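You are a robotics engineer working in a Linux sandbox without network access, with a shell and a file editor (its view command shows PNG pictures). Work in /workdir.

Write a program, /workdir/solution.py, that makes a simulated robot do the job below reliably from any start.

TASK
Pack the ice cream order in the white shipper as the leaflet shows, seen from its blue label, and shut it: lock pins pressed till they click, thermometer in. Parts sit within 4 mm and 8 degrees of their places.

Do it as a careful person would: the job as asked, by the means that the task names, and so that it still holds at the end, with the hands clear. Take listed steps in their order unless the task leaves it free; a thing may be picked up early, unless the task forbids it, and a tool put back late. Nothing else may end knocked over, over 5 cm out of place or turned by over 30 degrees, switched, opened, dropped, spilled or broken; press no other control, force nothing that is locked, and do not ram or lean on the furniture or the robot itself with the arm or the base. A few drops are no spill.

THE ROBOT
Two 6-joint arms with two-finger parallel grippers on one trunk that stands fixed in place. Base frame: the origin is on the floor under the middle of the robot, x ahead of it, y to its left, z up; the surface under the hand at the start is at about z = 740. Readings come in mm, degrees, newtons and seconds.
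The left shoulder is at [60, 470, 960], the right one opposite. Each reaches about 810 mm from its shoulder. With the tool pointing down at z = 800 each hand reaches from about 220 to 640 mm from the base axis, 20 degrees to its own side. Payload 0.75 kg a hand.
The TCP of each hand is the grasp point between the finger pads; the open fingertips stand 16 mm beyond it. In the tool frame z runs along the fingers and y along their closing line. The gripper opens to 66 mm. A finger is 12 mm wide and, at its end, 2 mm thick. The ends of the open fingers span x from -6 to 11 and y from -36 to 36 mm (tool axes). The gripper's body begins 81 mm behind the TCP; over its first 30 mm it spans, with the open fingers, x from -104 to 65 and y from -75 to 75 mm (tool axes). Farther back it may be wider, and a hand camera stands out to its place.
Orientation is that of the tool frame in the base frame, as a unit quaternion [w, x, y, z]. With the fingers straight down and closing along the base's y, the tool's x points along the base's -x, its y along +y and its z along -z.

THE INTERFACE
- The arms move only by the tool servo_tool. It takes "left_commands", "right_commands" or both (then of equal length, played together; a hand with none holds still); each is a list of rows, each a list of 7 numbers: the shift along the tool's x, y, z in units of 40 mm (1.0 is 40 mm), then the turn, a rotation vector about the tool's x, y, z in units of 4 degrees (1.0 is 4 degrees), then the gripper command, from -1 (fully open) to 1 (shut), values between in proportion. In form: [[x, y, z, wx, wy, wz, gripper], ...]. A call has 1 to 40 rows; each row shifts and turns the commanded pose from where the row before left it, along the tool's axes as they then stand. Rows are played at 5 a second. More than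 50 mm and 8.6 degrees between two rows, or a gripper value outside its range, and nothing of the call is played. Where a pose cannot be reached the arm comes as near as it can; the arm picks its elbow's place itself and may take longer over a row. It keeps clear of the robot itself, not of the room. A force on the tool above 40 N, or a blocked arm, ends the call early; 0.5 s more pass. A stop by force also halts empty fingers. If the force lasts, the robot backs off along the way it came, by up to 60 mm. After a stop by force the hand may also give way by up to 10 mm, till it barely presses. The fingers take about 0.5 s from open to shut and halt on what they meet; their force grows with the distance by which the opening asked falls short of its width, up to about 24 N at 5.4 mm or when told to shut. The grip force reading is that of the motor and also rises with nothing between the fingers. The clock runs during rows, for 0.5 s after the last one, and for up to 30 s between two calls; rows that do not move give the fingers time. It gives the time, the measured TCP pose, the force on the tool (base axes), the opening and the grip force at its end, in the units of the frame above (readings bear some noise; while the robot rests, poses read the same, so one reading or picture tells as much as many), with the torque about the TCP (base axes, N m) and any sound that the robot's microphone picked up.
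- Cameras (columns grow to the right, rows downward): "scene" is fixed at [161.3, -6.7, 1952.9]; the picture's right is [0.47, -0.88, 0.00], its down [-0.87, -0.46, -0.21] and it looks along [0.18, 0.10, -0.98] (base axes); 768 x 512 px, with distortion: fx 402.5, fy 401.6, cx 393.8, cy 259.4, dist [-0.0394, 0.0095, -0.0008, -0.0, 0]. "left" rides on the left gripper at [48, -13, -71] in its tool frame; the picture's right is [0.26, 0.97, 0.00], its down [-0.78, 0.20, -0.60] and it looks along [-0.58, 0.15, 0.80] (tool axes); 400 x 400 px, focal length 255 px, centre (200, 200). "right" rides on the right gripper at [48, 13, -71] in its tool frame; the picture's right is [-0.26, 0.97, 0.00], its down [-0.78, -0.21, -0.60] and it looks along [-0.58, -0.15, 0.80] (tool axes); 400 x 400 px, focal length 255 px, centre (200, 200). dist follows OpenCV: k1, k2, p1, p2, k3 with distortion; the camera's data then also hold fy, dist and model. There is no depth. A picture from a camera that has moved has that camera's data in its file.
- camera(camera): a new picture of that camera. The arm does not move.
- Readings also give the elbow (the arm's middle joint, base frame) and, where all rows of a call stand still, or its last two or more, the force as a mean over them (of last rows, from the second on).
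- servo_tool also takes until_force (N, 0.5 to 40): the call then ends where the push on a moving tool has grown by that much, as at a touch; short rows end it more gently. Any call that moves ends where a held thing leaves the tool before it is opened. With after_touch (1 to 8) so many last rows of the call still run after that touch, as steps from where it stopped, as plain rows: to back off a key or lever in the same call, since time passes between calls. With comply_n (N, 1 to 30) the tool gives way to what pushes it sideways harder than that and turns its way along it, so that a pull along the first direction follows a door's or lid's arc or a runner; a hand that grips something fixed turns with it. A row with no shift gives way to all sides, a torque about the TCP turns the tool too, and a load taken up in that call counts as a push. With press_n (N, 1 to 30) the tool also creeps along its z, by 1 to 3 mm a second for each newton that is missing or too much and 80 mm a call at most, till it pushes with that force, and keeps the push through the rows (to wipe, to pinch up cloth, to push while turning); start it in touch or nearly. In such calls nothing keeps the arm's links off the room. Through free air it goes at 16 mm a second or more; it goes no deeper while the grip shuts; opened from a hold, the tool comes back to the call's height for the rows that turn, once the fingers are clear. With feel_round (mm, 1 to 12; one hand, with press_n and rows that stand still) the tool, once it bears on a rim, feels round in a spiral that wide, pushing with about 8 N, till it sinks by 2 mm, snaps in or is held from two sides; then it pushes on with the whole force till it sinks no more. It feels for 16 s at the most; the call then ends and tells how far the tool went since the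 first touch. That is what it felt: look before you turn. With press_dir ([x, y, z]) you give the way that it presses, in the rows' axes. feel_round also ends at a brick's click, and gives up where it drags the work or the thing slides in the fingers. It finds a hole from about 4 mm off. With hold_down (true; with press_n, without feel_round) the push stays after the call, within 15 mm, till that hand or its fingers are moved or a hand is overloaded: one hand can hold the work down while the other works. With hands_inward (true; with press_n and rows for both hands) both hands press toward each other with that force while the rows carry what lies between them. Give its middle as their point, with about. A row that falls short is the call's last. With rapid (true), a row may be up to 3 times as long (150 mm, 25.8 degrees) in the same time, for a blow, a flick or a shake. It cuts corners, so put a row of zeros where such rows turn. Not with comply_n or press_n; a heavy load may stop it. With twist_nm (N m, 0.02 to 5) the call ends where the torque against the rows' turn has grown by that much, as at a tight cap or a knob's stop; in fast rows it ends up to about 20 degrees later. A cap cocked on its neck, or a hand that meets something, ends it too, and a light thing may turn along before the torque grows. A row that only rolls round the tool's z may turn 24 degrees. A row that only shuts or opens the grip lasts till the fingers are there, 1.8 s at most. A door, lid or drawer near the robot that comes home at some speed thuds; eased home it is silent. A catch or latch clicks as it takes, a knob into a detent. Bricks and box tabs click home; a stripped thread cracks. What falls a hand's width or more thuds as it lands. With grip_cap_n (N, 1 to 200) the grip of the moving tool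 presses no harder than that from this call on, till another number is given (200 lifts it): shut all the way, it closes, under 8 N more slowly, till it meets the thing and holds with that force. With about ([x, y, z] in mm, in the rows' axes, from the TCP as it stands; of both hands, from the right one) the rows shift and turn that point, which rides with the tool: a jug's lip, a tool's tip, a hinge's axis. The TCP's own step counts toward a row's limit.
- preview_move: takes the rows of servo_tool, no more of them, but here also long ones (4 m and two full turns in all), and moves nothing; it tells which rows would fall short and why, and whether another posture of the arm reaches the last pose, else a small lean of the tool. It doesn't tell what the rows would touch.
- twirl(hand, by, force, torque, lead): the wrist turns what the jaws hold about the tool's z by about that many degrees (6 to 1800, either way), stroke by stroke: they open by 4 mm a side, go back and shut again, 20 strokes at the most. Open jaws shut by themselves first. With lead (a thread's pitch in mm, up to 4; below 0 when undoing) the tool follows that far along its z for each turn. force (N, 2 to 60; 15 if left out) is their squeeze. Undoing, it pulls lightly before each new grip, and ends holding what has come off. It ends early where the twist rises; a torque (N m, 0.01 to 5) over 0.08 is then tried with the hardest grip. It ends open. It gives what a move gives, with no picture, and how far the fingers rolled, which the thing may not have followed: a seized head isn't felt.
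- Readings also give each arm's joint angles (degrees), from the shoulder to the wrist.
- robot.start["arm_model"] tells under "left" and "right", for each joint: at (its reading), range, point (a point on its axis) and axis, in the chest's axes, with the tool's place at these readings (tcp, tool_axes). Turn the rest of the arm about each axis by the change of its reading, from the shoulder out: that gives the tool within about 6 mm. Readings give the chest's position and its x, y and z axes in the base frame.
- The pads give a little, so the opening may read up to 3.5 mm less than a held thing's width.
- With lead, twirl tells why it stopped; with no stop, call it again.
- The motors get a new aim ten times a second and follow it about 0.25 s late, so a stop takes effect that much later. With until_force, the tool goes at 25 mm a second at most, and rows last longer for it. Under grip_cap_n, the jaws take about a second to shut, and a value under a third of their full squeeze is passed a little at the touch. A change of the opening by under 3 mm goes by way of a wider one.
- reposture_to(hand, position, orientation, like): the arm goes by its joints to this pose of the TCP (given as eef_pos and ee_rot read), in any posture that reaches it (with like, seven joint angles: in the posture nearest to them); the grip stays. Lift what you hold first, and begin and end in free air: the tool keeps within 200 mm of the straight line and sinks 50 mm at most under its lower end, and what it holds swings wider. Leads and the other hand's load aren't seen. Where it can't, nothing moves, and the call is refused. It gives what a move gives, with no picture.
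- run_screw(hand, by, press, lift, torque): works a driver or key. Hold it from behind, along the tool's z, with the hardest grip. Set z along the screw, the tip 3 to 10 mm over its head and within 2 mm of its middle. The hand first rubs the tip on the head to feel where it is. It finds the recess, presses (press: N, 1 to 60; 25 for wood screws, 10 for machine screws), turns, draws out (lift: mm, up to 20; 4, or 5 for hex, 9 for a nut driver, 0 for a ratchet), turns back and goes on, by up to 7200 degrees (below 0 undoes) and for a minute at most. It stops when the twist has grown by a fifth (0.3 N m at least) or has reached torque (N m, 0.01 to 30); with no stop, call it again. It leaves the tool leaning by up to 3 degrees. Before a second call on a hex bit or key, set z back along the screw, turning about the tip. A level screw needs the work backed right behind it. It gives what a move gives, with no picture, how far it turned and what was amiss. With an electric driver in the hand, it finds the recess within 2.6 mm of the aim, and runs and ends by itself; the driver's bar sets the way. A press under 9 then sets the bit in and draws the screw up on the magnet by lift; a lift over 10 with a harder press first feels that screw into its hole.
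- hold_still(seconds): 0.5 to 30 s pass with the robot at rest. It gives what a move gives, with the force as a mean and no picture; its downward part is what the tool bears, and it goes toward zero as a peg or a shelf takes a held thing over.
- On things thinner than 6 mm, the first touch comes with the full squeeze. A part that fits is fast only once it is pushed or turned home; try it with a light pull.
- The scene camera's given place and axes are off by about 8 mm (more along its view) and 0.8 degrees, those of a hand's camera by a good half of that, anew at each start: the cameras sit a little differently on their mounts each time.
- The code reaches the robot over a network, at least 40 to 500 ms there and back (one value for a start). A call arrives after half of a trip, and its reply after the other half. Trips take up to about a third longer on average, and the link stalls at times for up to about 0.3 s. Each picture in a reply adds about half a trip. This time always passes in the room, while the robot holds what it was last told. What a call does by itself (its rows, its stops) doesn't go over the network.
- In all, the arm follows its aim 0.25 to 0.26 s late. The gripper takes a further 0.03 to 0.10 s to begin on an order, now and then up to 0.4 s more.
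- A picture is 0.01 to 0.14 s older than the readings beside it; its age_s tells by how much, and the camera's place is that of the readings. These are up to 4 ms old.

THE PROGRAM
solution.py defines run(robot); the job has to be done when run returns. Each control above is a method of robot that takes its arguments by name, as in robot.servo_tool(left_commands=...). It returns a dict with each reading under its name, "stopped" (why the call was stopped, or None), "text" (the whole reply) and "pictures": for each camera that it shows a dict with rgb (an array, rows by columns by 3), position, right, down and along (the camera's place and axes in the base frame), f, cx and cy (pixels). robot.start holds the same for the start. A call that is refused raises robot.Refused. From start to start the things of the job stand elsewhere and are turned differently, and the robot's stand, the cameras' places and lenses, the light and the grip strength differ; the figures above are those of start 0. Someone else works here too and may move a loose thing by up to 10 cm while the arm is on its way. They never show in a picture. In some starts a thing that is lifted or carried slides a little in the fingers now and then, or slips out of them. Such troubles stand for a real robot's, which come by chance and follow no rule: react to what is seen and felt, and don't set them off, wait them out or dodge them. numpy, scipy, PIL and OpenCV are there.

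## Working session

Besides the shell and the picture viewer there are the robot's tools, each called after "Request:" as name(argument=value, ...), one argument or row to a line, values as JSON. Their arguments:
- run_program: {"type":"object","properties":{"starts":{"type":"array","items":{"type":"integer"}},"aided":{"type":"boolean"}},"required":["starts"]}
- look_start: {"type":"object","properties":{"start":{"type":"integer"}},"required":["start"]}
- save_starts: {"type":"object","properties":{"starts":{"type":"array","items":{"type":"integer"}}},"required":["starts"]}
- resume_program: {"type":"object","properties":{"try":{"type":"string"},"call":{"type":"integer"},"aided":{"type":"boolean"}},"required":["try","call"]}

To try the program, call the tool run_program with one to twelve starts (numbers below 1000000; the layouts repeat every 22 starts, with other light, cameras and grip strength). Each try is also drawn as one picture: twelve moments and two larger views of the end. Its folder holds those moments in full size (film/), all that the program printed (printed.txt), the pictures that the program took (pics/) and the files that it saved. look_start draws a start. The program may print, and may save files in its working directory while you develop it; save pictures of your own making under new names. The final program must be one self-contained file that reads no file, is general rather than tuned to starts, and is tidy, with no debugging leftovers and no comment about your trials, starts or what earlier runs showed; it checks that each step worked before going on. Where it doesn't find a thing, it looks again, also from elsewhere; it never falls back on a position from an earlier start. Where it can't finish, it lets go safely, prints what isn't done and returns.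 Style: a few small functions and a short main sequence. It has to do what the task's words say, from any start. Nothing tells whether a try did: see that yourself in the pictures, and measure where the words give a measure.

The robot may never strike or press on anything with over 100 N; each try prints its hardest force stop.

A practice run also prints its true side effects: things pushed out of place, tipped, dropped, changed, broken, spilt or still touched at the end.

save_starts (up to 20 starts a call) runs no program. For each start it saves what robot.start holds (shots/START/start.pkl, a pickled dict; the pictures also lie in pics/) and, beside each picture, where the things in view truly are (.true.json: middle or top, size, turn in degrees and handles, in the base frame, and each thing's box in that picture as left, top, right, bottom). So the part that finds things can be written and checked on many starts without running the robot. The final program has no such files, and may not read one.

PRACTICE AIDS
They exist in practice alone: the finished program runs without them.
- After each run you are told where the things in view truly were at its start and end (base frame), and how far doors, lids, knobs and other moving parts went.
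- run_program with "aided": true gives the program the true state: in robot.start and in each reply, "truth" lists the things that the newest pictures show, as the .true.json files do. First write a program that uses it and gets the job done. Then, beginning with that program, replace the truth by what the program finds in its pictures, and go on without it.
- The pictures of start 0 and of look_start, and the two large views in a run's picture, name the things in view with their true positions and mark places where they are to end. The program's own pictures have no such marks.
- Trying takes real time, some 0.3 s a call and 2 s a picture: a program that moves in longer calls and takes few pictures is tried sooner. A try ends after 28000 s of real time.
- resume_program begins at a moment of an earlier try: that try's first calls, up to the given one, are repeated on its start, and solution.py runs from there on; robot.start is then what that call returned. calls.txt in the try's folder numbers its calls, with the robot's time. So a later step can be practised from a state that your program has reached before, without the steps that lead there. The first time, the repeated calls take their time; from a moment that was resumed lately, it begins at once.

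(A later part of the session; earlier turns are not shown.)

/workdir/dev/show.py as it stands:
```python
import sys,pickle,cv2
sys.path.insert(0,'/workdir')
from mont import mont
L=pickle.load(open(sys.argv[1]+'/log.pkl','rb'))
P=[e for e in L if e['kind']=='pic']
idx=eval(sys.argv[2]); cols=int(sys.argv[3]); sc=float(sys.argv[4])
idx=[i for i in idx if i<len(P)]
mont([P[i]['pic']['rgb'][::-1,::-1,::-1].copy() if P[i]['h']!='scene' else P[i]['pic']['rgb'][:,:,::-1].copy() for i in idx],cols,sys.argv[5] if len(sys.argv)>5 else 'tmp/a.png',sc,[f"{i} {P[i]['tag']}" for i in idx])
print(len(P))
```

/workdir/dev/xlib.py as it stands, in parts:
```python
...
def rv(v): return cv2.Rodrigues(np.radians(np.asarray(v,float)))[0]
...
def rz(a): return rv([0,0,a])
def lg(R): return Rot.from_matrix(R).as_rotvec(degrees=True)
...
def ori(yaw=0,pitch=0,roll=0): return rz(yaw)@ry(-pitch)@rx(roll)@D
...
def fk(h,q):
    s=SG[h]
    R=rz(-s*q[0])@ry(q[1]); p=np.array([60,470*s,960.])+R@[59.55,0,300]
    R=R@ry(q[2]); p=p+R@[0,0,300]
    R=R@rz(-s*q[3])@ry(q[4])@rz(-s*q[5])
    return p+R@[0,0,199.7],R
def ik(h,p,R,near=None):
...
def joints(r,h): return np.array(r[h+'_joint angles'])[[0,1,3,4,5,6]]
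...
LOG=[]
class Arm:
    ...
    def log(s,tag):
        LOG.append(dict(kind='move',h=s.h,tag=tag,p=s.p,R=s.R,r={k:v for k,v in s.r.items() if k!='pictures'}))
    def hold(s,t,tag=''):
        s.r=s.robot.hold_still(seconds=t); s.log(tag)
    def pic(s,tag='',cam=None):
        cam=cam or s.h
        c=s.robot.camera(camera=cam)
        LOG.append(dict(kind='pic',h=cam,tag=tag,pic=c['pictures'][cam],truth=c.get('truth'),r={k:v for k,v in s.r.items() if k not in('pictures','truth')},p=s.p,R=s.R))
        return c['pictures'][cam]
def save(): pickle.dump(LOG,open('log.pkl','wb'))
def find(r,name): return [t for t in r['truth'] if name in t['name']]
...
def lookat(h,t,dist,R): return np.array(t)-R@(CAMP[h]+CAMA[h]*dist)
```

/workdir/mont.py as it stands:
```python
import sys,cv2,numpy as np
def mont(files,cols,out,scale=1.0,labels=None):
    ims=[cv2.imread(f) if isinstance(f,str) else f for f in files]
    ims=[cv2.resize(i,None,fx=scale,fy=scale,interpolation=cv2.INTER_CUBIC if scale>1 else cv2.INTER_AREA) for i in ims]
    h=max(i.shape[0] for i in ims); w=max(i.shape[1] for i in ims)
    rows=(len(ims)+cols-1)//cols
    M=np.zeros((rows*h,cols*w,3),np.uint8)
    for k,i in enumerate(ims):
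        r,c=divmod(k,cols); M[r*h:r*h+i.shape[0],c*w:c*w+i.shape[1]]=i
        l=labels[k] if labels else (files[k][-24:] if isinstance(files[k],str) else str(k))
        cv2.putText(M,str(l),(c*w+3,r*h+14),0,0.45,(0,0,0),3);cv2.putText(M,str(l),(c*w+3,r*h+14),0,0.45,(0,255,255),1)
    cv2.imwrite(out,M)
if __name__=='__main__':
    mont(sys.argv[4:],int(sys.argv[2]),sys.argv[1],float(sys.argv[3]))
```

View /workdir/tmp/a.png

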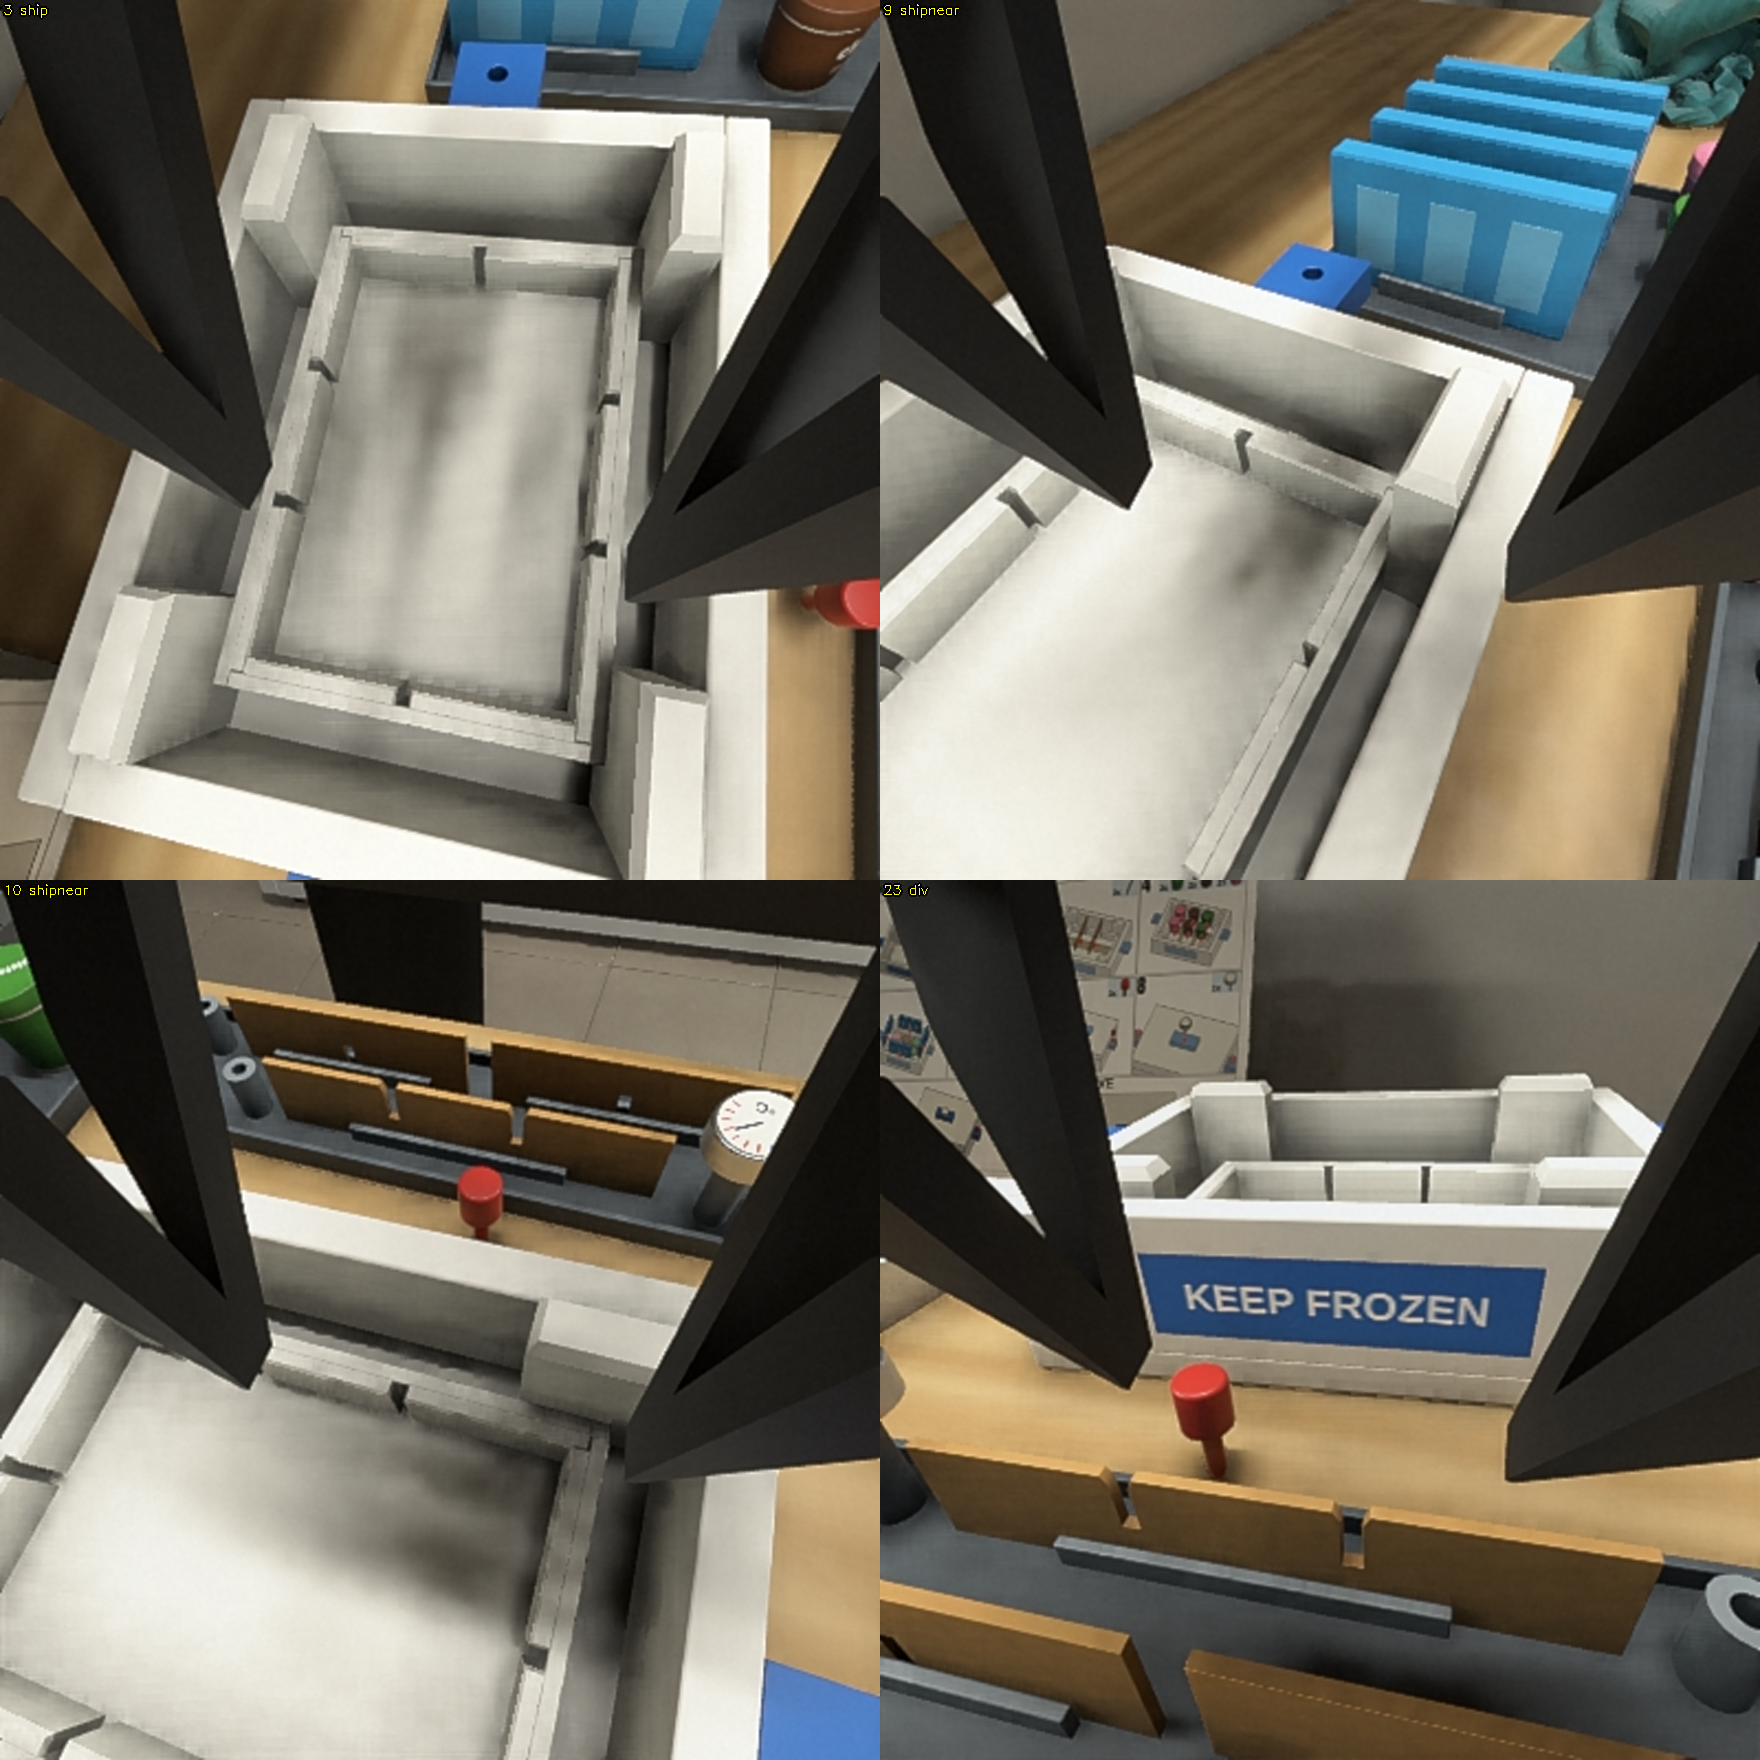

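```bash
cd /workdir; cat > dev/fit0.py <<'E'
exec(open('/workdir/dev/xlib.py').read())
sys.path.insert(0,'/workdir')
from mont import mont
from scipy.optimize import least_squares
def T(R=np.eye(3),p=(0,0,0)):
    M=np.eye(4);M[:3,:3]=R;M[:3,3]=p;return M
inv=np.linalg.inv
def ap(M,P): return np.asarray(P)@M[:3,:3].T+M[:3,3]
def tw(x): return T(rv(x[3:6]),x[:3])
def untw(M): return np.r_[M[:3,3],lg(M[:3,:3])]
def camT(c):
    R=np.c_[c['right'],c['down'],c['along']];u,_,v=np.linalg.svd(R);return T(u@v,c['position'])
F=254.6;C0=199.5
def proj(M,P,f=F):
    Q=ap(M,P); return Q[:,:2]/np.maximum(Q[:,2:],1)*f+C0
def hidden(eye,P,boxes,m=0.4):
    if not len(boxes): return np.zeros(len(P),bool)
    B=np.array(boxes,float); lo=np.minimum(B[:,0::2],B[:,1::2])+m; hi=np.maximum(B[:,0::2],B[:,1::2])-m
    d=(P-eye)[:,None,:]+1e-9
    a=(lo-eye)/d;b=(hi-eye)/d
    t0=np.minimum(a,b).max(2);t1=np.maximum(a,b).min(2)
    return ((t0<t1)&(t0<1)&(t1>0)).any(1)
def loop(*pts): return [(pts[i],pts[(i+1)%len(pts)]) for i in range(len(pts))]
def rect(x0,x1,y0,y1,z): return loop((x0,y0,z),(x1,y0,z),(x1,y1,z),(x0,y1,z))
def boxe(x0,x1,y0,y1,z0,z1): return rect(x0,x1,y0,y1,z0)+rect(x0,x1,y0,y1,z1)+[((x,y,z0),(x,y,z1)) for x in(x0,x1) for y in(y0,y1)]
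def circ(x,y,z,r,n=12): r=r/np.cos(np.pi/n); return loop(*[(x+r*np.cos(a),y+r*np.sin(a),z) for a in np.arange(n)*2*np.pi/n])
def sample(E,ns=None,step=5):
    E=np.array(E,float);L=np.linalg.norm(E[:,1]-E[:,0],axis=1)
    if ns is None: ns=np.maximum(1,(L/step).astype(int))
    i=np.repeat(np.arange(len(E)),ns); t=np.concatenate([(np.arange(n)+.5)/n for n in ns])
    d=E[i,1]-E[i,0]; return E[i,0]+d*t[:,None],d/L[i,None],ns
def prep(rgb): return cv2.GaussianBlur(rgb.astype(np.float32),(0,0),0.6)
def search(img,uv,n,R,thr=3):
    s=np.arange(-R-1.5,R+1.51,.5); t=np.c_[-n[:,1],n[:,0]]
    prof=0
    for k in(-1.5,0,1.5):
        g=(uv[:,None]+n[:,None]*s[None,:,None]+k*t[:,None]).astype(np.float32)
        prof=prof+cv2.remap(img,g[...,0],g[...,1],cv2.INTER_LINEAR,borderMode=cv2.BORDER_REPLICATE)/3
    G=np.linalg.norm(prof[:,2:]-prof[:,:-2],axis=2);s=s[1:-1]
    pk=(G[:,1:-1]>=G[:,2:])&(G[:,1:-1]>G[:,:-2])&(G[:,1:-1]>thr)
    sc=np.where(pk,np.sqrt(np.minimum(G[:,1:-1],40))*np.exp(-.5*(s[1:-1]/(R*.7))**2),0)
    j=sc.argmax(1)+1;i=np.arange(len(j));a,b,c=G[i,j-1],G[i,j],G[i,j+1]
    return s[j]+.25*(a-c)/np.minimum(a-2*b+c,-1e-6),np.where(sc.max(1)>0,np.minimum(b/20,1),0)
def measure(img,mask,M,P,Tn,boxes,R):
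    uv=proj(M,P);ok=(ap(M,P)[:,2]>20)&(uv>3).all(1)&(uv<396).all(1)
    ok[ok]=~hidden(inv(M)[:3,3],P[ok],boxes)
    ok[ok]=~mask[uv[ok,1].astype(int),uv[ok,0].astype(int)]
    i=np.flatnonzero(ok);uv=uv[i]
    if len(i)==0: return i,uv,uv,np.zeros(0),np.zeros(0)
    t=proj(M,P[i]+Tn[i]*.1)-uv;t/=np.linalg.norm(t,axis=1)[:,None];n=np.c_[t[:,1],-t[:,0]]
    d,w=search(img,uv,n,R)
    return i,uv+n*d[:,None],n,w,d
def coarse(img,mask,M,P,Tn,boxes,R=30):
    i,_,n,_,_=measure(img,mask,M,P,Tn,boxes,1);best=(0,M)
    gx=cv2.Sobel(img,-1,1,0)/8;gy=cv2.Sobel(img,-1,0,1)/8
    K=8;maps=[np.pad(cv2.GaussianBlur(np.minimum(np.linalg.norm(gx*np.cos(a)+gy*np.sin(a),axis=2),15)-np.minimum(np.linalg.norm(gy*np.cos(a)-gx*np.sin(a),axis=2),15)*.7,(0,0),1.5)*~mask,R+30) for a in np.arange(K)*np.pi/K]
    b=np.round(np.arctan2(n[:,1],n[:,0])/np.pi*K).astype(int)%K
    for roll in(-4,-2,0,2,4):
        M2=T(rz(roll))@M;uv=np.round(proj(M2,P[i])).astype(int)+30
        S=sum(maps[k][v:v+2*R+1,u:u+2*R+1] for k,(u,v) in zip(b,uv))
        y,x=np.unravel_index(S.argmax(),S.shape)
        if S.max()>best[0]:
            z=1/np.mean(1/ap(M2,P[i])[:,2]);best=(S.max(),T(p=[(x-R)*z/F,(y-R)*z/F,0])@M2)
    return best[1]
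def track(img,mask,M,P,Tn,boxes,Rs=(8,6,6,4,4,3,2,2)):
    for R in Rs:
        i,q,n,w,d=measure(img,mask,M,P,Tn,boxes,R)
        f=lambda x:np.r_[((proj(tw(x)@M,P[i])-q)*n).sum(1)*np.sqrt(w),x*[.05,.05,.05,.2,.2,.2]]
        M=tw(least_squares(f,np.zeros(6),loss='cauchy',f_scale=R/4).x)@M
    return M
def overlay(rgb,M,P,boxes,s=2,im=None,col=(0,0,255)):
    if im is None: im=cv2.resize(rgb[:,:,::-1],None,fx=s,fy=s,interpolation=cv2.INTER_CUBIC)
    ok=~hidden(inv(M)[:3,3],P,boxes)&(ap(M,P)[:,2]>20)
    for u in proj(M,P[ok]):
        if (abs(u)<1000).all(): cv2.circle(im,tuple(np.round(((u+.5)*s-.5)*16).astype(int)),12,col,-1,cv2.LINE_AA,4)
    return im
def pics(run,h=None): return [e for e in pickle.load(open(f'/workdir/runs/{run}/log.pkl','rb')) if e['kind']=='pic' and (h is None or e['h']==h)]
def fmask(Ps): return cv2.dilate((np.percentile([e['pic']['rgb'].max(2) for e in Ps],85,axis=0)<95).astype(np.uint8),np.ones((9,9),np.uint8))>0
def truthT(e,name,k=0):
    t=[t for t in e['truth'] if name in t['name']][k]; return T(rz(t['yaw']),[*t['centre'][:2],t['foot_top_z'][0]])
E
cat > dev/f1.py <<'E'
exec(open('/workdir/dev/fit0.py').read())
Ps=pics('004_start9');mask=fmask(Ps[:28])
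def shipper(a=150,b=117,H=88,ia=132,ib=99,la=188,lb=20,l0=58,l1=78,hx=170,hr=5):
    E=boxe(-a,a,-b,b,0,H)+rect(-ia,ia,-ib,ib,H);B=[(-a,a,-b,b,0,10)]
    for s in(1,-1):
        E+=boxe(s*a,s*la,-lb,lb,l0,l1)+circ(s*hx,0,l1,hr,8)
        B+=[(s*a,s*ia,-b,b,0,H),(-a,a,s*b,s*ib,0,H),(s*ia,s*la,-lb,lb,l0,l1)]
    return E,B
E,B=shipper();P,Tn,ns=sample(E);ims=[];Ms={}
for k in [0,1,2,3,4,9,11,12,13,14,18,23]:
    e=Ps[k];img=prep(e['pic']['rgb']);W=truthT(e,'insul');M0=inv(camT(e['pic']))@W
    M=track(img,mask,coarse(img,mask,M0,P,Tn,B),P,Tn,B);Ms[k]=M
    C=W@inv(M);C1=camT(e['pic']);print(k,C[:3,3]-C1[:3,3],lg(C[:3,:3]@C1[:3,:3].T))
    ims.append(overlay(None,M,P,B,1,overlay(e['pic']['rgb'],M0,P,B,1,col=(0,255,0)))[::-1,::-1].copy())
mont(ims,4,'tmp/a.png');pickle.dump(Ms,open('tmp/Ms.pkl','wb'))
E
python3 dev/f1.py
```

```text
0 [-2.03  1.14  8.72] [ 0.72 -1.05 -2.2 ]
1 [-1.04 -3.74  6.35] [ 1.59 -1.37 -2.15]
2 [-1.28 -3.    6.31] [ 1.56 -1.57 -2.15]
3 [-2.71 -5.07  5.78] [ 1.27 -1.39 -2.1 ]
4 [-2.26 -4.64  4.26] [ 1.07 -1.57 -1.73]
9 [ 0.85 -8.09  1.75] [ 1.55 -0.92 -3.32]
11 [-2.53 -5.6   6.16] [ 1.55 -1.79 -1.5 ]
12 [-2.16 -6.44  7.16] [ 1.64 -1.82 -1.46]
13 [20.99  0.85 10.86] [ 0.91  3.42 -2.16]
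14 [-0.73  1.49  6.66] [ 2.08 -0.85 -2.32]
18 [ 4.43 -2.24 13.84] [-0.73  0.55 -0.82]
23 [ 6.51 10.33  0.27] [ 0.54 -1.09 -3.2 ]
```

View /workdir/tmp/a.png

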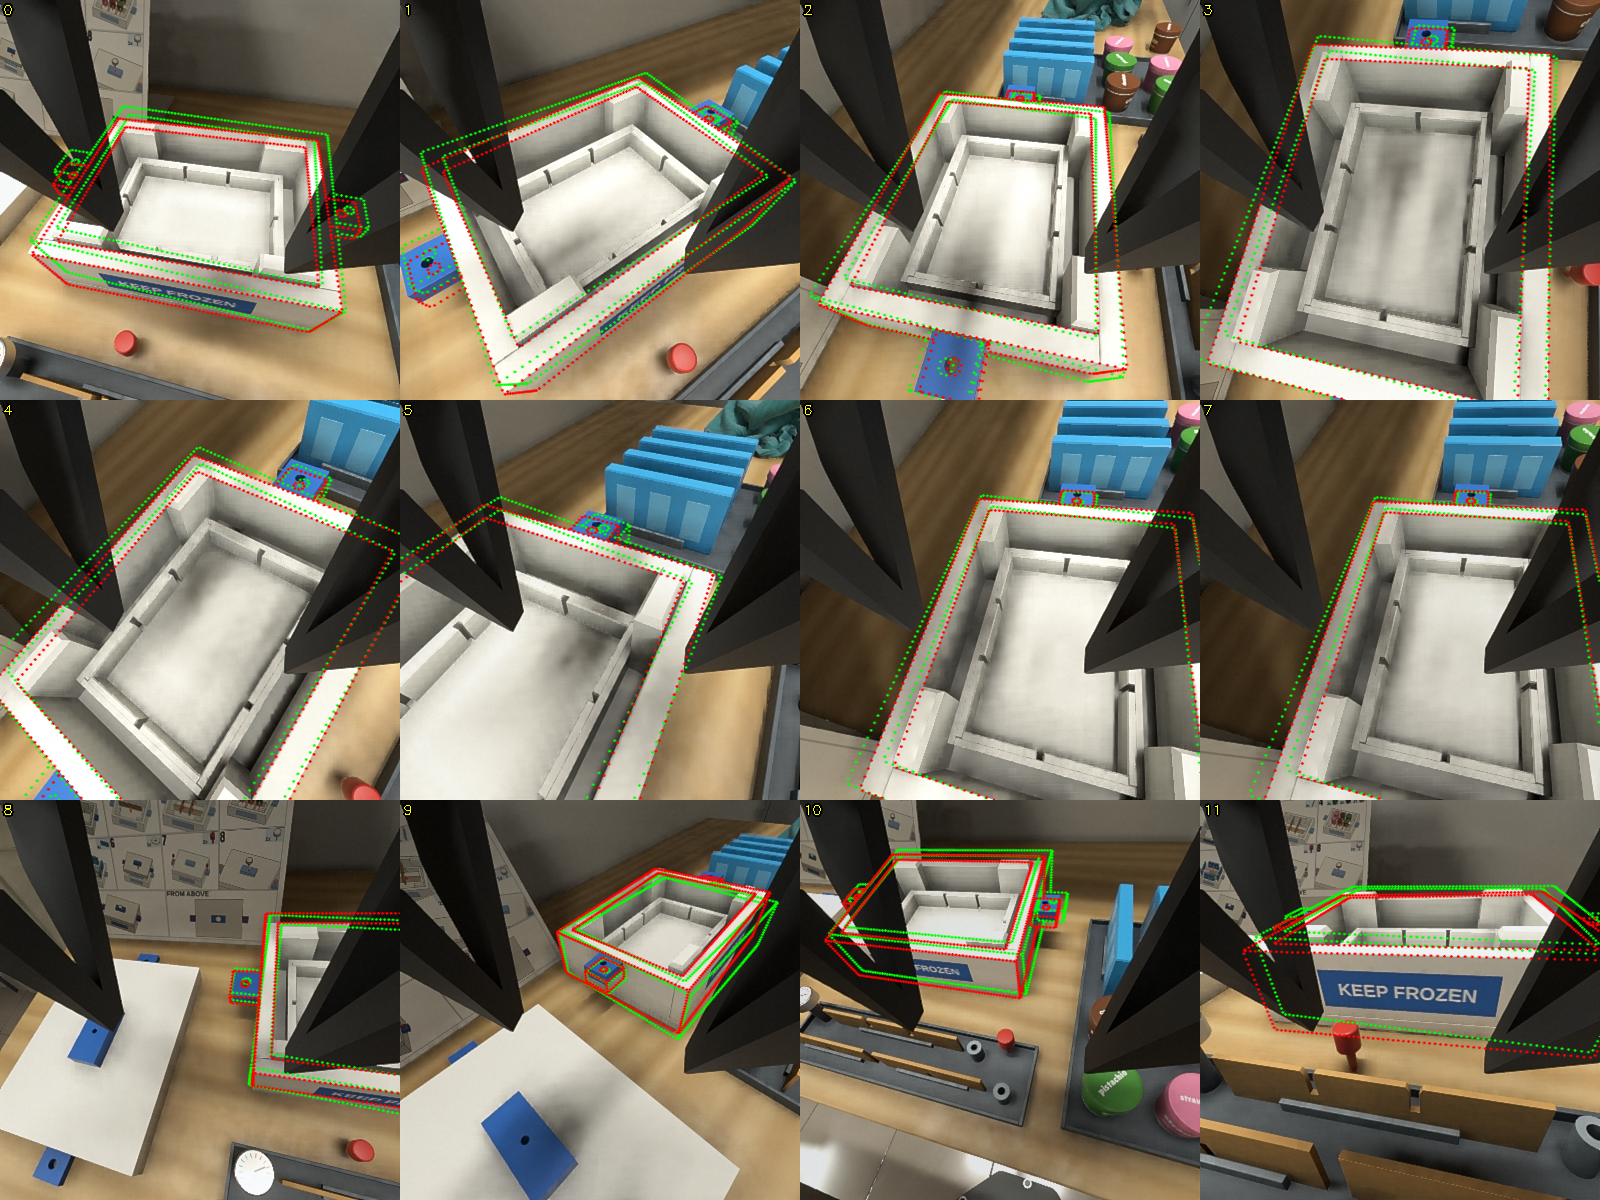

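```bash
cd /workdir; cat >> dev/fit0.py <<'E'
def tri(obs):
    A=np.zeros((3,3));b=np.zeros(3)
    for M,uv in obs:
        C=inv(M);d=C[:3,:3]@np.r_[(np.array(uv)-C0)/F,1];d/=np.linalg.norm(d);Q=np.eye(3)-np.outer(d,d);A+=Q;b+=Q@C[:3,3]
    return np.linalg.solve(A,b)
def onplane(M,uv,ax,val):
    C=inv(M);d=C[:3,:3]@np.r_[(np.array(uv)-C0)/F,1];return C[:3,3]+d*(val-C[ax,3])/d[ax]
def bundle(model,par,free,views,Rs=(5,4,3,3,2,2,2),step=4,fixpose=False):
    """views: list of dict(img,mask,M)"""
    for R in Rs:
        E,B=model(**par);P,Tn,ns=sample(E,step=step)
        dP=[(sample(model(**{**par,k:par[k]+.01})[0],ns)[0]-P)/.01 for k in free]
        ms=[measure(v['img'],v['mask'],v['M'],P,Tn,B,R) for v in views]
        nf=len(free);N=nf+6*len(views);Js=[];rs=[];ws=[]
        for j,(v,(i,q,n,w,d)) in enumerate(zip(views,ms)):
            if len(i)==0: continue
            u=proj(v['M'],P[i]);J=np.zeros((len(i),N))
            for k in range(nf): J[:,k]=((proj(v['M'],P[i]+.01*dP[k][i])-u)*n).sum(1)/.01
            if not fixpose:
              for k in range(6): J[:,nf+6*j+k]=((proj(tw(np.eye(6)[k]*.01)@v['M'],P[i])-u)*n).sum(1)/.01
            Js.append(J);rs.append(d);ws.append(w)
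        J=np.vstack(Js);r=np.concatenate(rs);w=np.concatenate(ws);x=np.zeros(N)
        for it in range(8):
            W=w/(1+((r-J@x)/(R/5))**2);H=J.T@(J*W[:,None])+np.eye(N)*.02;x=np.linalg.solve(H,J.T@(W*r))
        for k,f in enumerate(free): par[f]+=x[k]
        for j,v in enumerate(views): v['M']=tw(x[nf+6*j:nf+6*j+6])@v['M']
    sd=np.sqrt(np.diag(inv(H)))*.4
    print(' '.join(f'{f}={par[f]:.2f}({sd[k]:.2f})' for k,f in enumerate(free)),'med',np.median(abs(r[w>.3])))
    return par
E
cat > dev/f2.py <<'E'
exec(open('/workdir/dev/fit0.py').read())
Ps=pics('004_start9');mask=fmask(Ps[:28]);Ms=pickle.load(open('tmp/Ms.pkl','rb'))
U=lambda x,y:(399.5-(x%880)/2.2,399.5-(y%880)/2.2)
for a,b in [((480,248),(1243,430)),((481,287),(1245,473)),((641,249),(1400,475)),((604,297),(1372,528)),((497,73),(1312,273)),((681,236),(1422,470)),((714,238),(1458,482)),((684,134),(1462,368)),((668,256),(1398,480))]:
    print(tri([(Ms[3],U(*a)),(Ms[9],U(*b))]))
for k in [(480,248),(641,249),(335,228),(217,683),(600,762),(403,688),(288,498),(320,363),(595,548)]: print(k,[onplane(Ms[3],U(*k),2,z) for z in(30,40)])
for k in [(481,287),(604,297),(360,280),(232,727),(590,803)]: print(k,[onplane(Ms[3],U(*k),2,z) for z in(10,15)])
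E
python3 dev/f2.py
```

```text
[111.97   1.64  39.45]
[106.34   1.41  12.97]
[103.98 -74.02  60.6 ]
[104.77 -64.93  15.35]
[183.51   2.36  76.2 ]
[ 91.14 -84.3   87.17]
[ 89.38 -95.91  89.98]
[135.49 -81.96  92.19]
[ 82.06 -79.56  88.46]
(480, 248) [array([117.82,   2.87,  30.  ]), array([110.7,   1.4,  40. ])]
(641, 249) [array([124.51, -79.43,  30.  ]), array([117.13, -77.68,  40.  ])]
(335, 228) [array([123.57,  85.2 ,  30.  ]), array([116.22,  80.5 ,  40.  ])]
(217, 683) [array([-114.14,   85.57,   30.  ]), array([-112.18,   80.87,   40.  ])]
(600, 762) [array([-113.56,  -79.3 ,   30.  ]), array([-111.61,  -77.55,   40.  ])]
(403, 688) [array([-101.23,    3.52,   30.  ]), array([-99.77,   2.02,  40.  ])]
(288, 498) [array([-28.88,  74.06,  30.  ]), array([-30.26,  69.8 ,  40.  ])]
(320, 363) [array([42.17, 74.72, 30.  ]), array([38.01, 70.43, 40.  ])]
(595, 548) [array([-30.22, -70.01,  30.  ]), array([-31.55, -68.62,  40.  ])]
(481, 287) [array([106.86,   1.51,  10.  ]), array([103.76,   0.86,  15.  ])]
(604, 297) [array([107.29, -65.66,  10.  ]), array([104.18, -65.1 ,  15.  ])]
(360, 280) [array([104.56,  71.71,  10.  ]), array([101.5 ,  69.78,  15.  ])]
(232, 727) [array([-134.92,   82.39,   10.  ]), array([-133.63,   80.27,   15.  ])]
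(590, 803) [array([-133.57,  -80.08,   10.  ]), array([-132.3 ,  -79.26,   15.  ])]
```

```bash
cd /workdir; cat > dev/models0.py <<'E'
def shipper(a=150,b=117,H=86,ia=132,ib=99,la=188,lb=20,l0=66,l1=86,hx=170,hr=5,fl=12,fa=111,fb=78,fh=40,ga=100,gb=67,gx=34,gw=2.7,gd=5,px=77,py=77,ph=97,ch=4,La=82,L0=27,L1=67,gc=1.5,chy=4,pz=91):
    E=boxe(-a,a,-b,b,0,H)+rect(-fa,fa,-fb,fb,fh)+rect(-ga,ga,-gb,gb,fh)+rect(-ga,ga,-gb,gb,fl);B=[(-a,a,-b,b,0,fl)]
    E+=loop((-La,-b,L0),(La,-b,L0),(La,-b,L1),(-La,-b,L1))
    for s in(1,-1):
        E+=boxe(s*a,s*la,-lb,lb,l0,l1)+circ(s*hx,0,l1,hr,8)
        E+=[((s*ia,-py,H),(s*ia,py,H)),((-px,s*ib,H),(px,s*ib,H)),((s*ia,-py,fl),(s*ia,py,fl)),((-px,s*ib,fl),(px,s*ib,fl))]
        B+=[(s*a,s*ia,-b,b,0,H),(-a,a,s*b,s*ib,0,H),(s*ia,s*la,-lb,lb,l0,l1),(s*ga,s*fa,-fb,fb,0,fh),(-fa,fa,s*gb,s*fb,0,fh)]
        for t in(1,-1):
            E+=[((s*ga,t*gw,fl),(s*ga,t*gw,fh-3)),((s*ga,t*(gw+gc),fh),(s*(ga+gd),t*(gw+gc),fh))]
            E+=[((s*(ga+gd),t*.1,fh),(s*(ga+gd),t*3,fh)),((s*gx-2,t*(gb+gd),fh),(s*gx+2,t*(gb+gd),fh))]
            for u in(1,-1): E+=[((s*gx+u*gw,t*gb,fl),(s*gx+u*gw,t*gb,fh-3)),((s*gx+u*(gw+gc),t*gb,fh),(s*gx+u*(gw+gc),t*(gb+gd),fh))]
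            E+=[((s*px,t*py,fl),(s*px,t*py,pz)),((s*px,t*ib,fl),(s*px,t*ib,pz))]+rect(s*(px+ch),s*(ia-ch),t*(py+chy),t*(ib-chy),ph)+rect(s*px,s*ia,t*py,t*ib,pz)
            B+=[(s*px,s*(ia+1),t*py,t*(ib+1),0,H),(s*px,s*ia,t*py,t*ib,0,pz),(s*(px+ch),s*(ia-ch),t*(py+chy),t*(ib-chy),0,ph)]
    return E,B
import inspect
def defaults(f): return {k:v.default for k,v in inspect.signature(f).parameters.items()}
E
cat > dev/f3.py <<'E'
exec(open('/workdir/dev/fit0.py').read());exec(open('/workdir/dev/models0.py').read())
Ps=pics('004_start9');mask=fmask(Ps[:28])
par=defaults(shipper);E,B=shipper(**par);P,Tn,ns=sample(E);V=[]
for k in [0,1,2,3,4,5,9,10,11,12,13,14,15,17,18,20,23]:
    e=Ps[k];img=prep(e['pic']['rgb']);W=truthT(e,'insul');C=camT(e['pic']);C[:3,:3]=rv([1.4,-1.4,-2])@C[:3,:3];C[:3,3]+=[-2,-3,5];M0=inv(C)@W
    V.append(dict(k=k,img=img,mask=mask,M=track(img,mask,coarse(img,mask,M0,P,Tn,B,10),P,Tn,B,(5,4,3,2))))
bundle(shipper,par,[k for k in par if k not in('b',)],V)
bundle(shipper,par,[k for k in par if k not in('b',)],V,(2,2,2,1.5,1.5),step=2)
E,B=shipper(**par);P,Tn,ns=sample(E);ims=[]
for v in V:
    e=Ps[v['k']];C=W@inv(v['M']);C1=camT(e['pic']);print(v['k'],joints(e['r'],'left'),C[:3,3]-C1[:3,3],lg(C[:3,:3]@C1[:3,:3].T))
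    if v['k'] in(1,3,9,17): ims.append(overlay(e['pic']['rgb'],v['M'],P,B,2)[::-1,::-1].copy())
mont(ims,2,'tmp/a.png');pickle.dump({v['k']:v['M'] for v in V},open('tmp/Ms.pkl','wb'))
E
python3 dev/f3.py
```

```text
a=150.44(0.03) H=81.33(0.10) ia=132.36(0.02) ib=99.02(0.02) la=188.37(0.05) lb=19.99(0.03) l0=64.70(0.15) l1=81.65(0.10) hx=169.42(0.08) hr=4.28(0.05) fl=15.06(0.10) fa=111.29(0.02) fb=78.13(0.02) fh=42.31(0.09) ga=99.08(0.02) gb=66.07(0.02) gx=33.07(0.03) gw=2.63(0.02) gd=6.15(0.05) px=77.02(0.02) py=77.97(0.02) ph=93.77(0.10) ch=3.10(0.04) La=80.24(0.07) L0=24.39(0.10) L1=64.31(0.10) gc=0.63(0.05) chy=3.48(0.02) pz=88.33(0.10) med 0.18432226032018661
a=150.46(0.02) H=81.22(0.07) ia=132.38(0.02) ib=99.07(0.01) la=188.39(0.04) lb=20.00(0.02) l0=64.66(0.11) l1=81.50(0.07) hx=169.45(0.08) hr=4.25(0.05) fl=14.89(0.07) fa=111.28(0.02) fb=78.11(0.01) fh=42.30(0.07) ga=99.11(0.02) gb=66.10(0.01) gx=33.08(0.02) gw=2.63(0.02) gd=6.07(0.05) px=77.02(0.02) py=78.00(0.02) ph=93.57(0.07) ch=3.11(0.03) La=80.12(0.05) L0=24.29(0.07) L1=64.18(0.07) gc=0.63(0.03) chy=3.49(0.02) pz=88.18(0.07) med 0.17113634198904037
0 [41.1 25.7 68.1  0.2 86.4 41.2] [-3.63 -1.64 -3.69] [ 0.93 -1.84 -2.06]
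1 [ 28.4  21.8  81.8   0.1  77.8 -16.7] [-2.04 -0.67 -2.91] [ 1.12 -1.75 -2.37]
2 [ 18.   30.1  65.8   0.5  84.  -72.1] [-1.58 -1.92 -1.01] [ 1.35 -1.61 -2.12]
3 [ 31.8  52.8  31.2 -16.8 105.8 -61.6] [-3.07 -4.08 -0.81] [ 1.1  -1.45 -2.05]
4 [ 33.4  60.6  14.3 -12.9 116.7 -35.2] [-1.93 -4.18 -1.76] [ 1.01 -1.42 -1.77]
5 [ 31.5  61.8  12.5 -10.8 115.9 -41.4] [-1.22 -4.05 -1.46] [ 0.99 -1.46 -1.71]
9 [ 35.7  37.5  64.5   0.8  75.5 -37. ] [-2.41 -2.25 -2.7 ] [ 0.94 -1.92 -2.36]
10 [  26.5   26.6   83.1   -4.5   59.6 -143.8] [-3.   -5.85  0.67] [ 1.43 -1.6  -2.64]
11 [ 24.6  58.5  15.2  -7.2 106.3 -64.7] [-1.39 -4.21 -0.6 ] [ 1.31 -1.57 -1.67]
12 [ 24.6  59.5  13.5  -7.1 106.7 -67.2] [-0.82 -4.65  0.09] [ 1.32 -1.58 -1.64]
13 [20.6  8.  86.1 -3.  95.8 20.8] [-2.45  0.96 -3.47] [ 1.14 -1.38 -2.18]
14 [ -9.2  -3.4 109.8   4.6  67.2 -71. ] [-0.66  1.96 -1.88] [ 1.92 -0.96 -2.39]
15 [ 35.6  22.3  79.4 -16.8  80.7  98.8] [-4.4  -3.52 -2.71] [ 1.35 -1.26 -2.42]
17 [37.3 35.6 70.4 -6.8 75.1 79.1] [-4.76 -2.86 -4.  ] [ 1.13 -1.57 -2.4 ]
18 [ 63.   55.4  14.    3.2 118.8  66.8] [-5.41 -4.78 -5.14] [ 0.14 -1.83 -1.15]
20 [58.4 44.6 62.2 -6.8 76.8 61.6] [-5.7  -2.35 -4.79] [ 0.49 -1.84 -2.49]
23 [ 57.5  19.6 107.3 -24.5  52.6  72.9] [-5.81 -1.41 -2.84] [ 0.57 -1.36 -3.19]
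```

View /workdir/tmp/a.png

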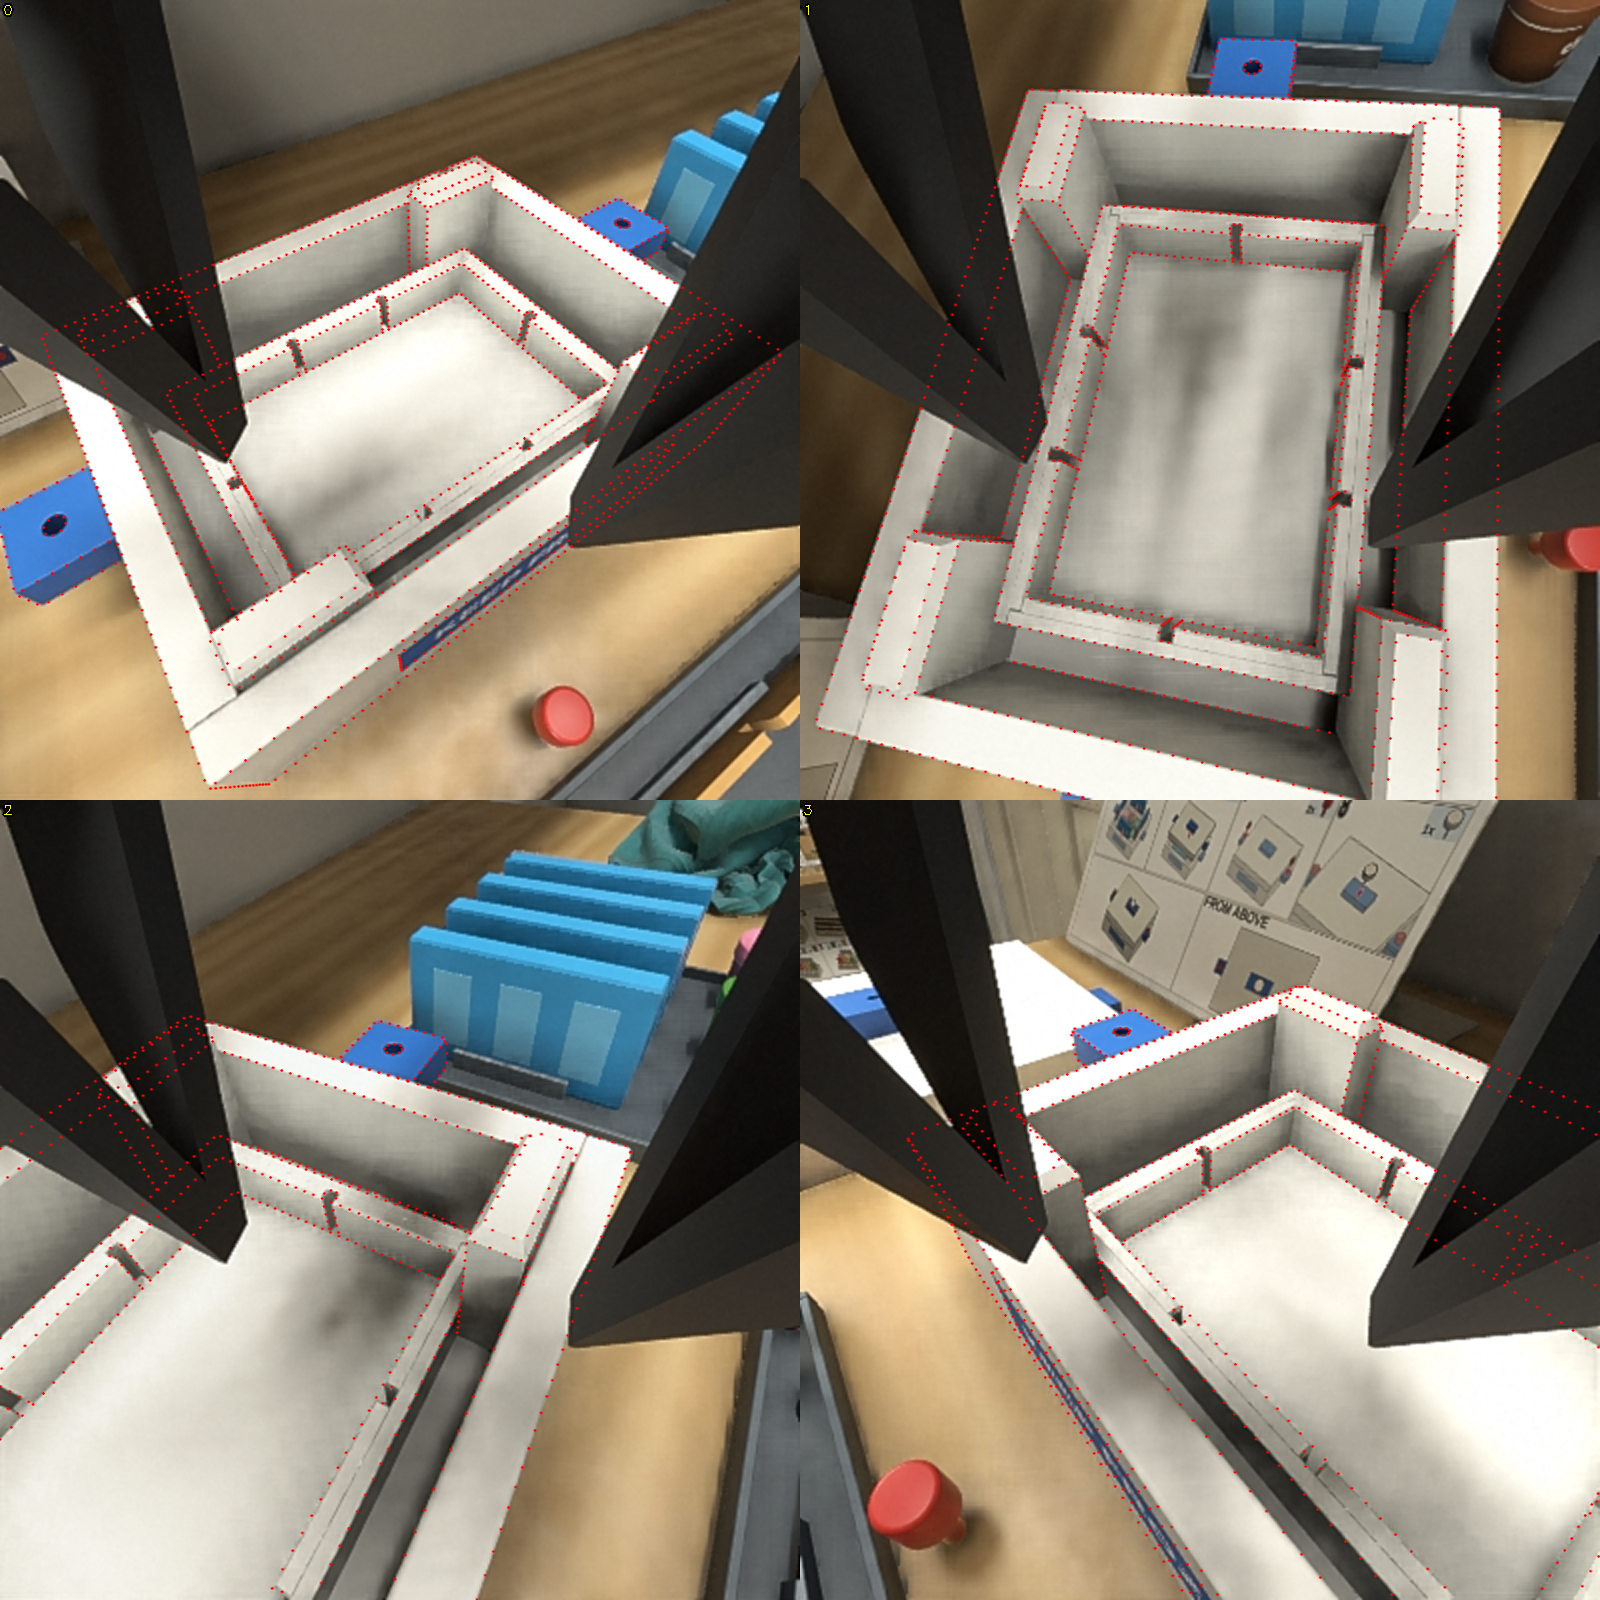

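```bash
cd /workdir
cat >> dev/xlib.py <<'E'
def jrows(h,q0,q1,g,step=35,ang=7):
    ps=[fk(h,q0+(q1-q0)*t) for t in np.linspace(0,1,11)]
    n=int(np.ceil(max(1e-3,max(max(np.linalg.norm(b[0]-a[0])/step,np.linalg.norm(lg(a[1].T@b[1]))/ang) for a,b in zip(ps,ps[1:])))*10))
    ps=[fk(h,q0+(q1-q0)*t) for t in np.linspace(0,1,n+1)]
    return [[float(v) for v in (*(a[1].T@(b[0]-a[0])/40),*(lg(a[1].T@b[1])/4),g)] for a,b in zip(ps,ps[1:])]
def goq(s,qs,tag='',extra=0,**kw):
    q=ik(s.h,s.p,s.R);rw=[]
    for q1 in np.atleast_2d(qs): rw+=jrows(s.h,q,q1,s.g,**kw);q=q1
    rw+=[[0,0,0,0,0,0,s.g]]*extra
    for i in range(0,len(rw),40):
        s.r=s.robot.servo_tool(**{s.h+'_commands':rw[i:i+40]})
        if s.r['stopped'] or any('reach' in k for k in s.r): print('STOP',s.r['stopped'],[s.r[k] for k in s.r if 'reach' in k],q)
    s.p,s.R=fk(s.h,q);s.log(tag);return s.r
Arm.goq=goq
E
cat > dev/e2.py <<'E'
def run(robot):
    L=Arm(robot,'left');Rr=Arm(robot,'right');L.log('start')
    Rr.goq(ik('right',np.array([300,-450,1000.]),ori(0)))
    rng=np.random.default_rng(1)
    c=np.array(find(robot.start,'insulated')[0]['centre'])
    n=0
    while n<36:
        R=ori(rng.uniform(-170,60),rng.uniform(-35,35),rng.uniform(-25,25));p=lookat('left',c+rng.uniform(-40,40,3),rng.uniform(230,480),R)
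        q=ik('left',p,R)
        if q is None or p[2]<900 or p[0]<250 or q[2]<25 or q[1]>62 or not 20<q[4]<120 or abs(q[5])>165 or abs(q[3])>80 or p[0]>640: continue
        L.goq(q,'rnd',extra=1);L.pic('rnd');n+=1
    q0=ik('left',np.array([470,300,930.]),ori(-40,0))
    L.goq(q0,'base');L.pic('base')
    for j in range(6):
        for d in [2,1.5,1,.5,0,-2,-1.5,-1,-.5,0]:
            q=q0.copy();q[j]+=d;L.goq(q,f'j{j}')
            if d in(2,1,0,-2,-1): L.pic(f'j{j}')
    for t in(1,2,4,8,16,30): L.hold(t,'hold')
    L.pic('rest')
    for g in(-.75,-.5,-.25,0,.25,.5,.75,.9,1):
        L.g=g;L.goq(q0,'grip',extra=3);L.pic('grip');print(g,L.r['left_grip_width'],L.r['left_finger_force'])
    save()
E
cat dev/xlib.py dev/e2.py > solution.py
```

```text
(no output)
```

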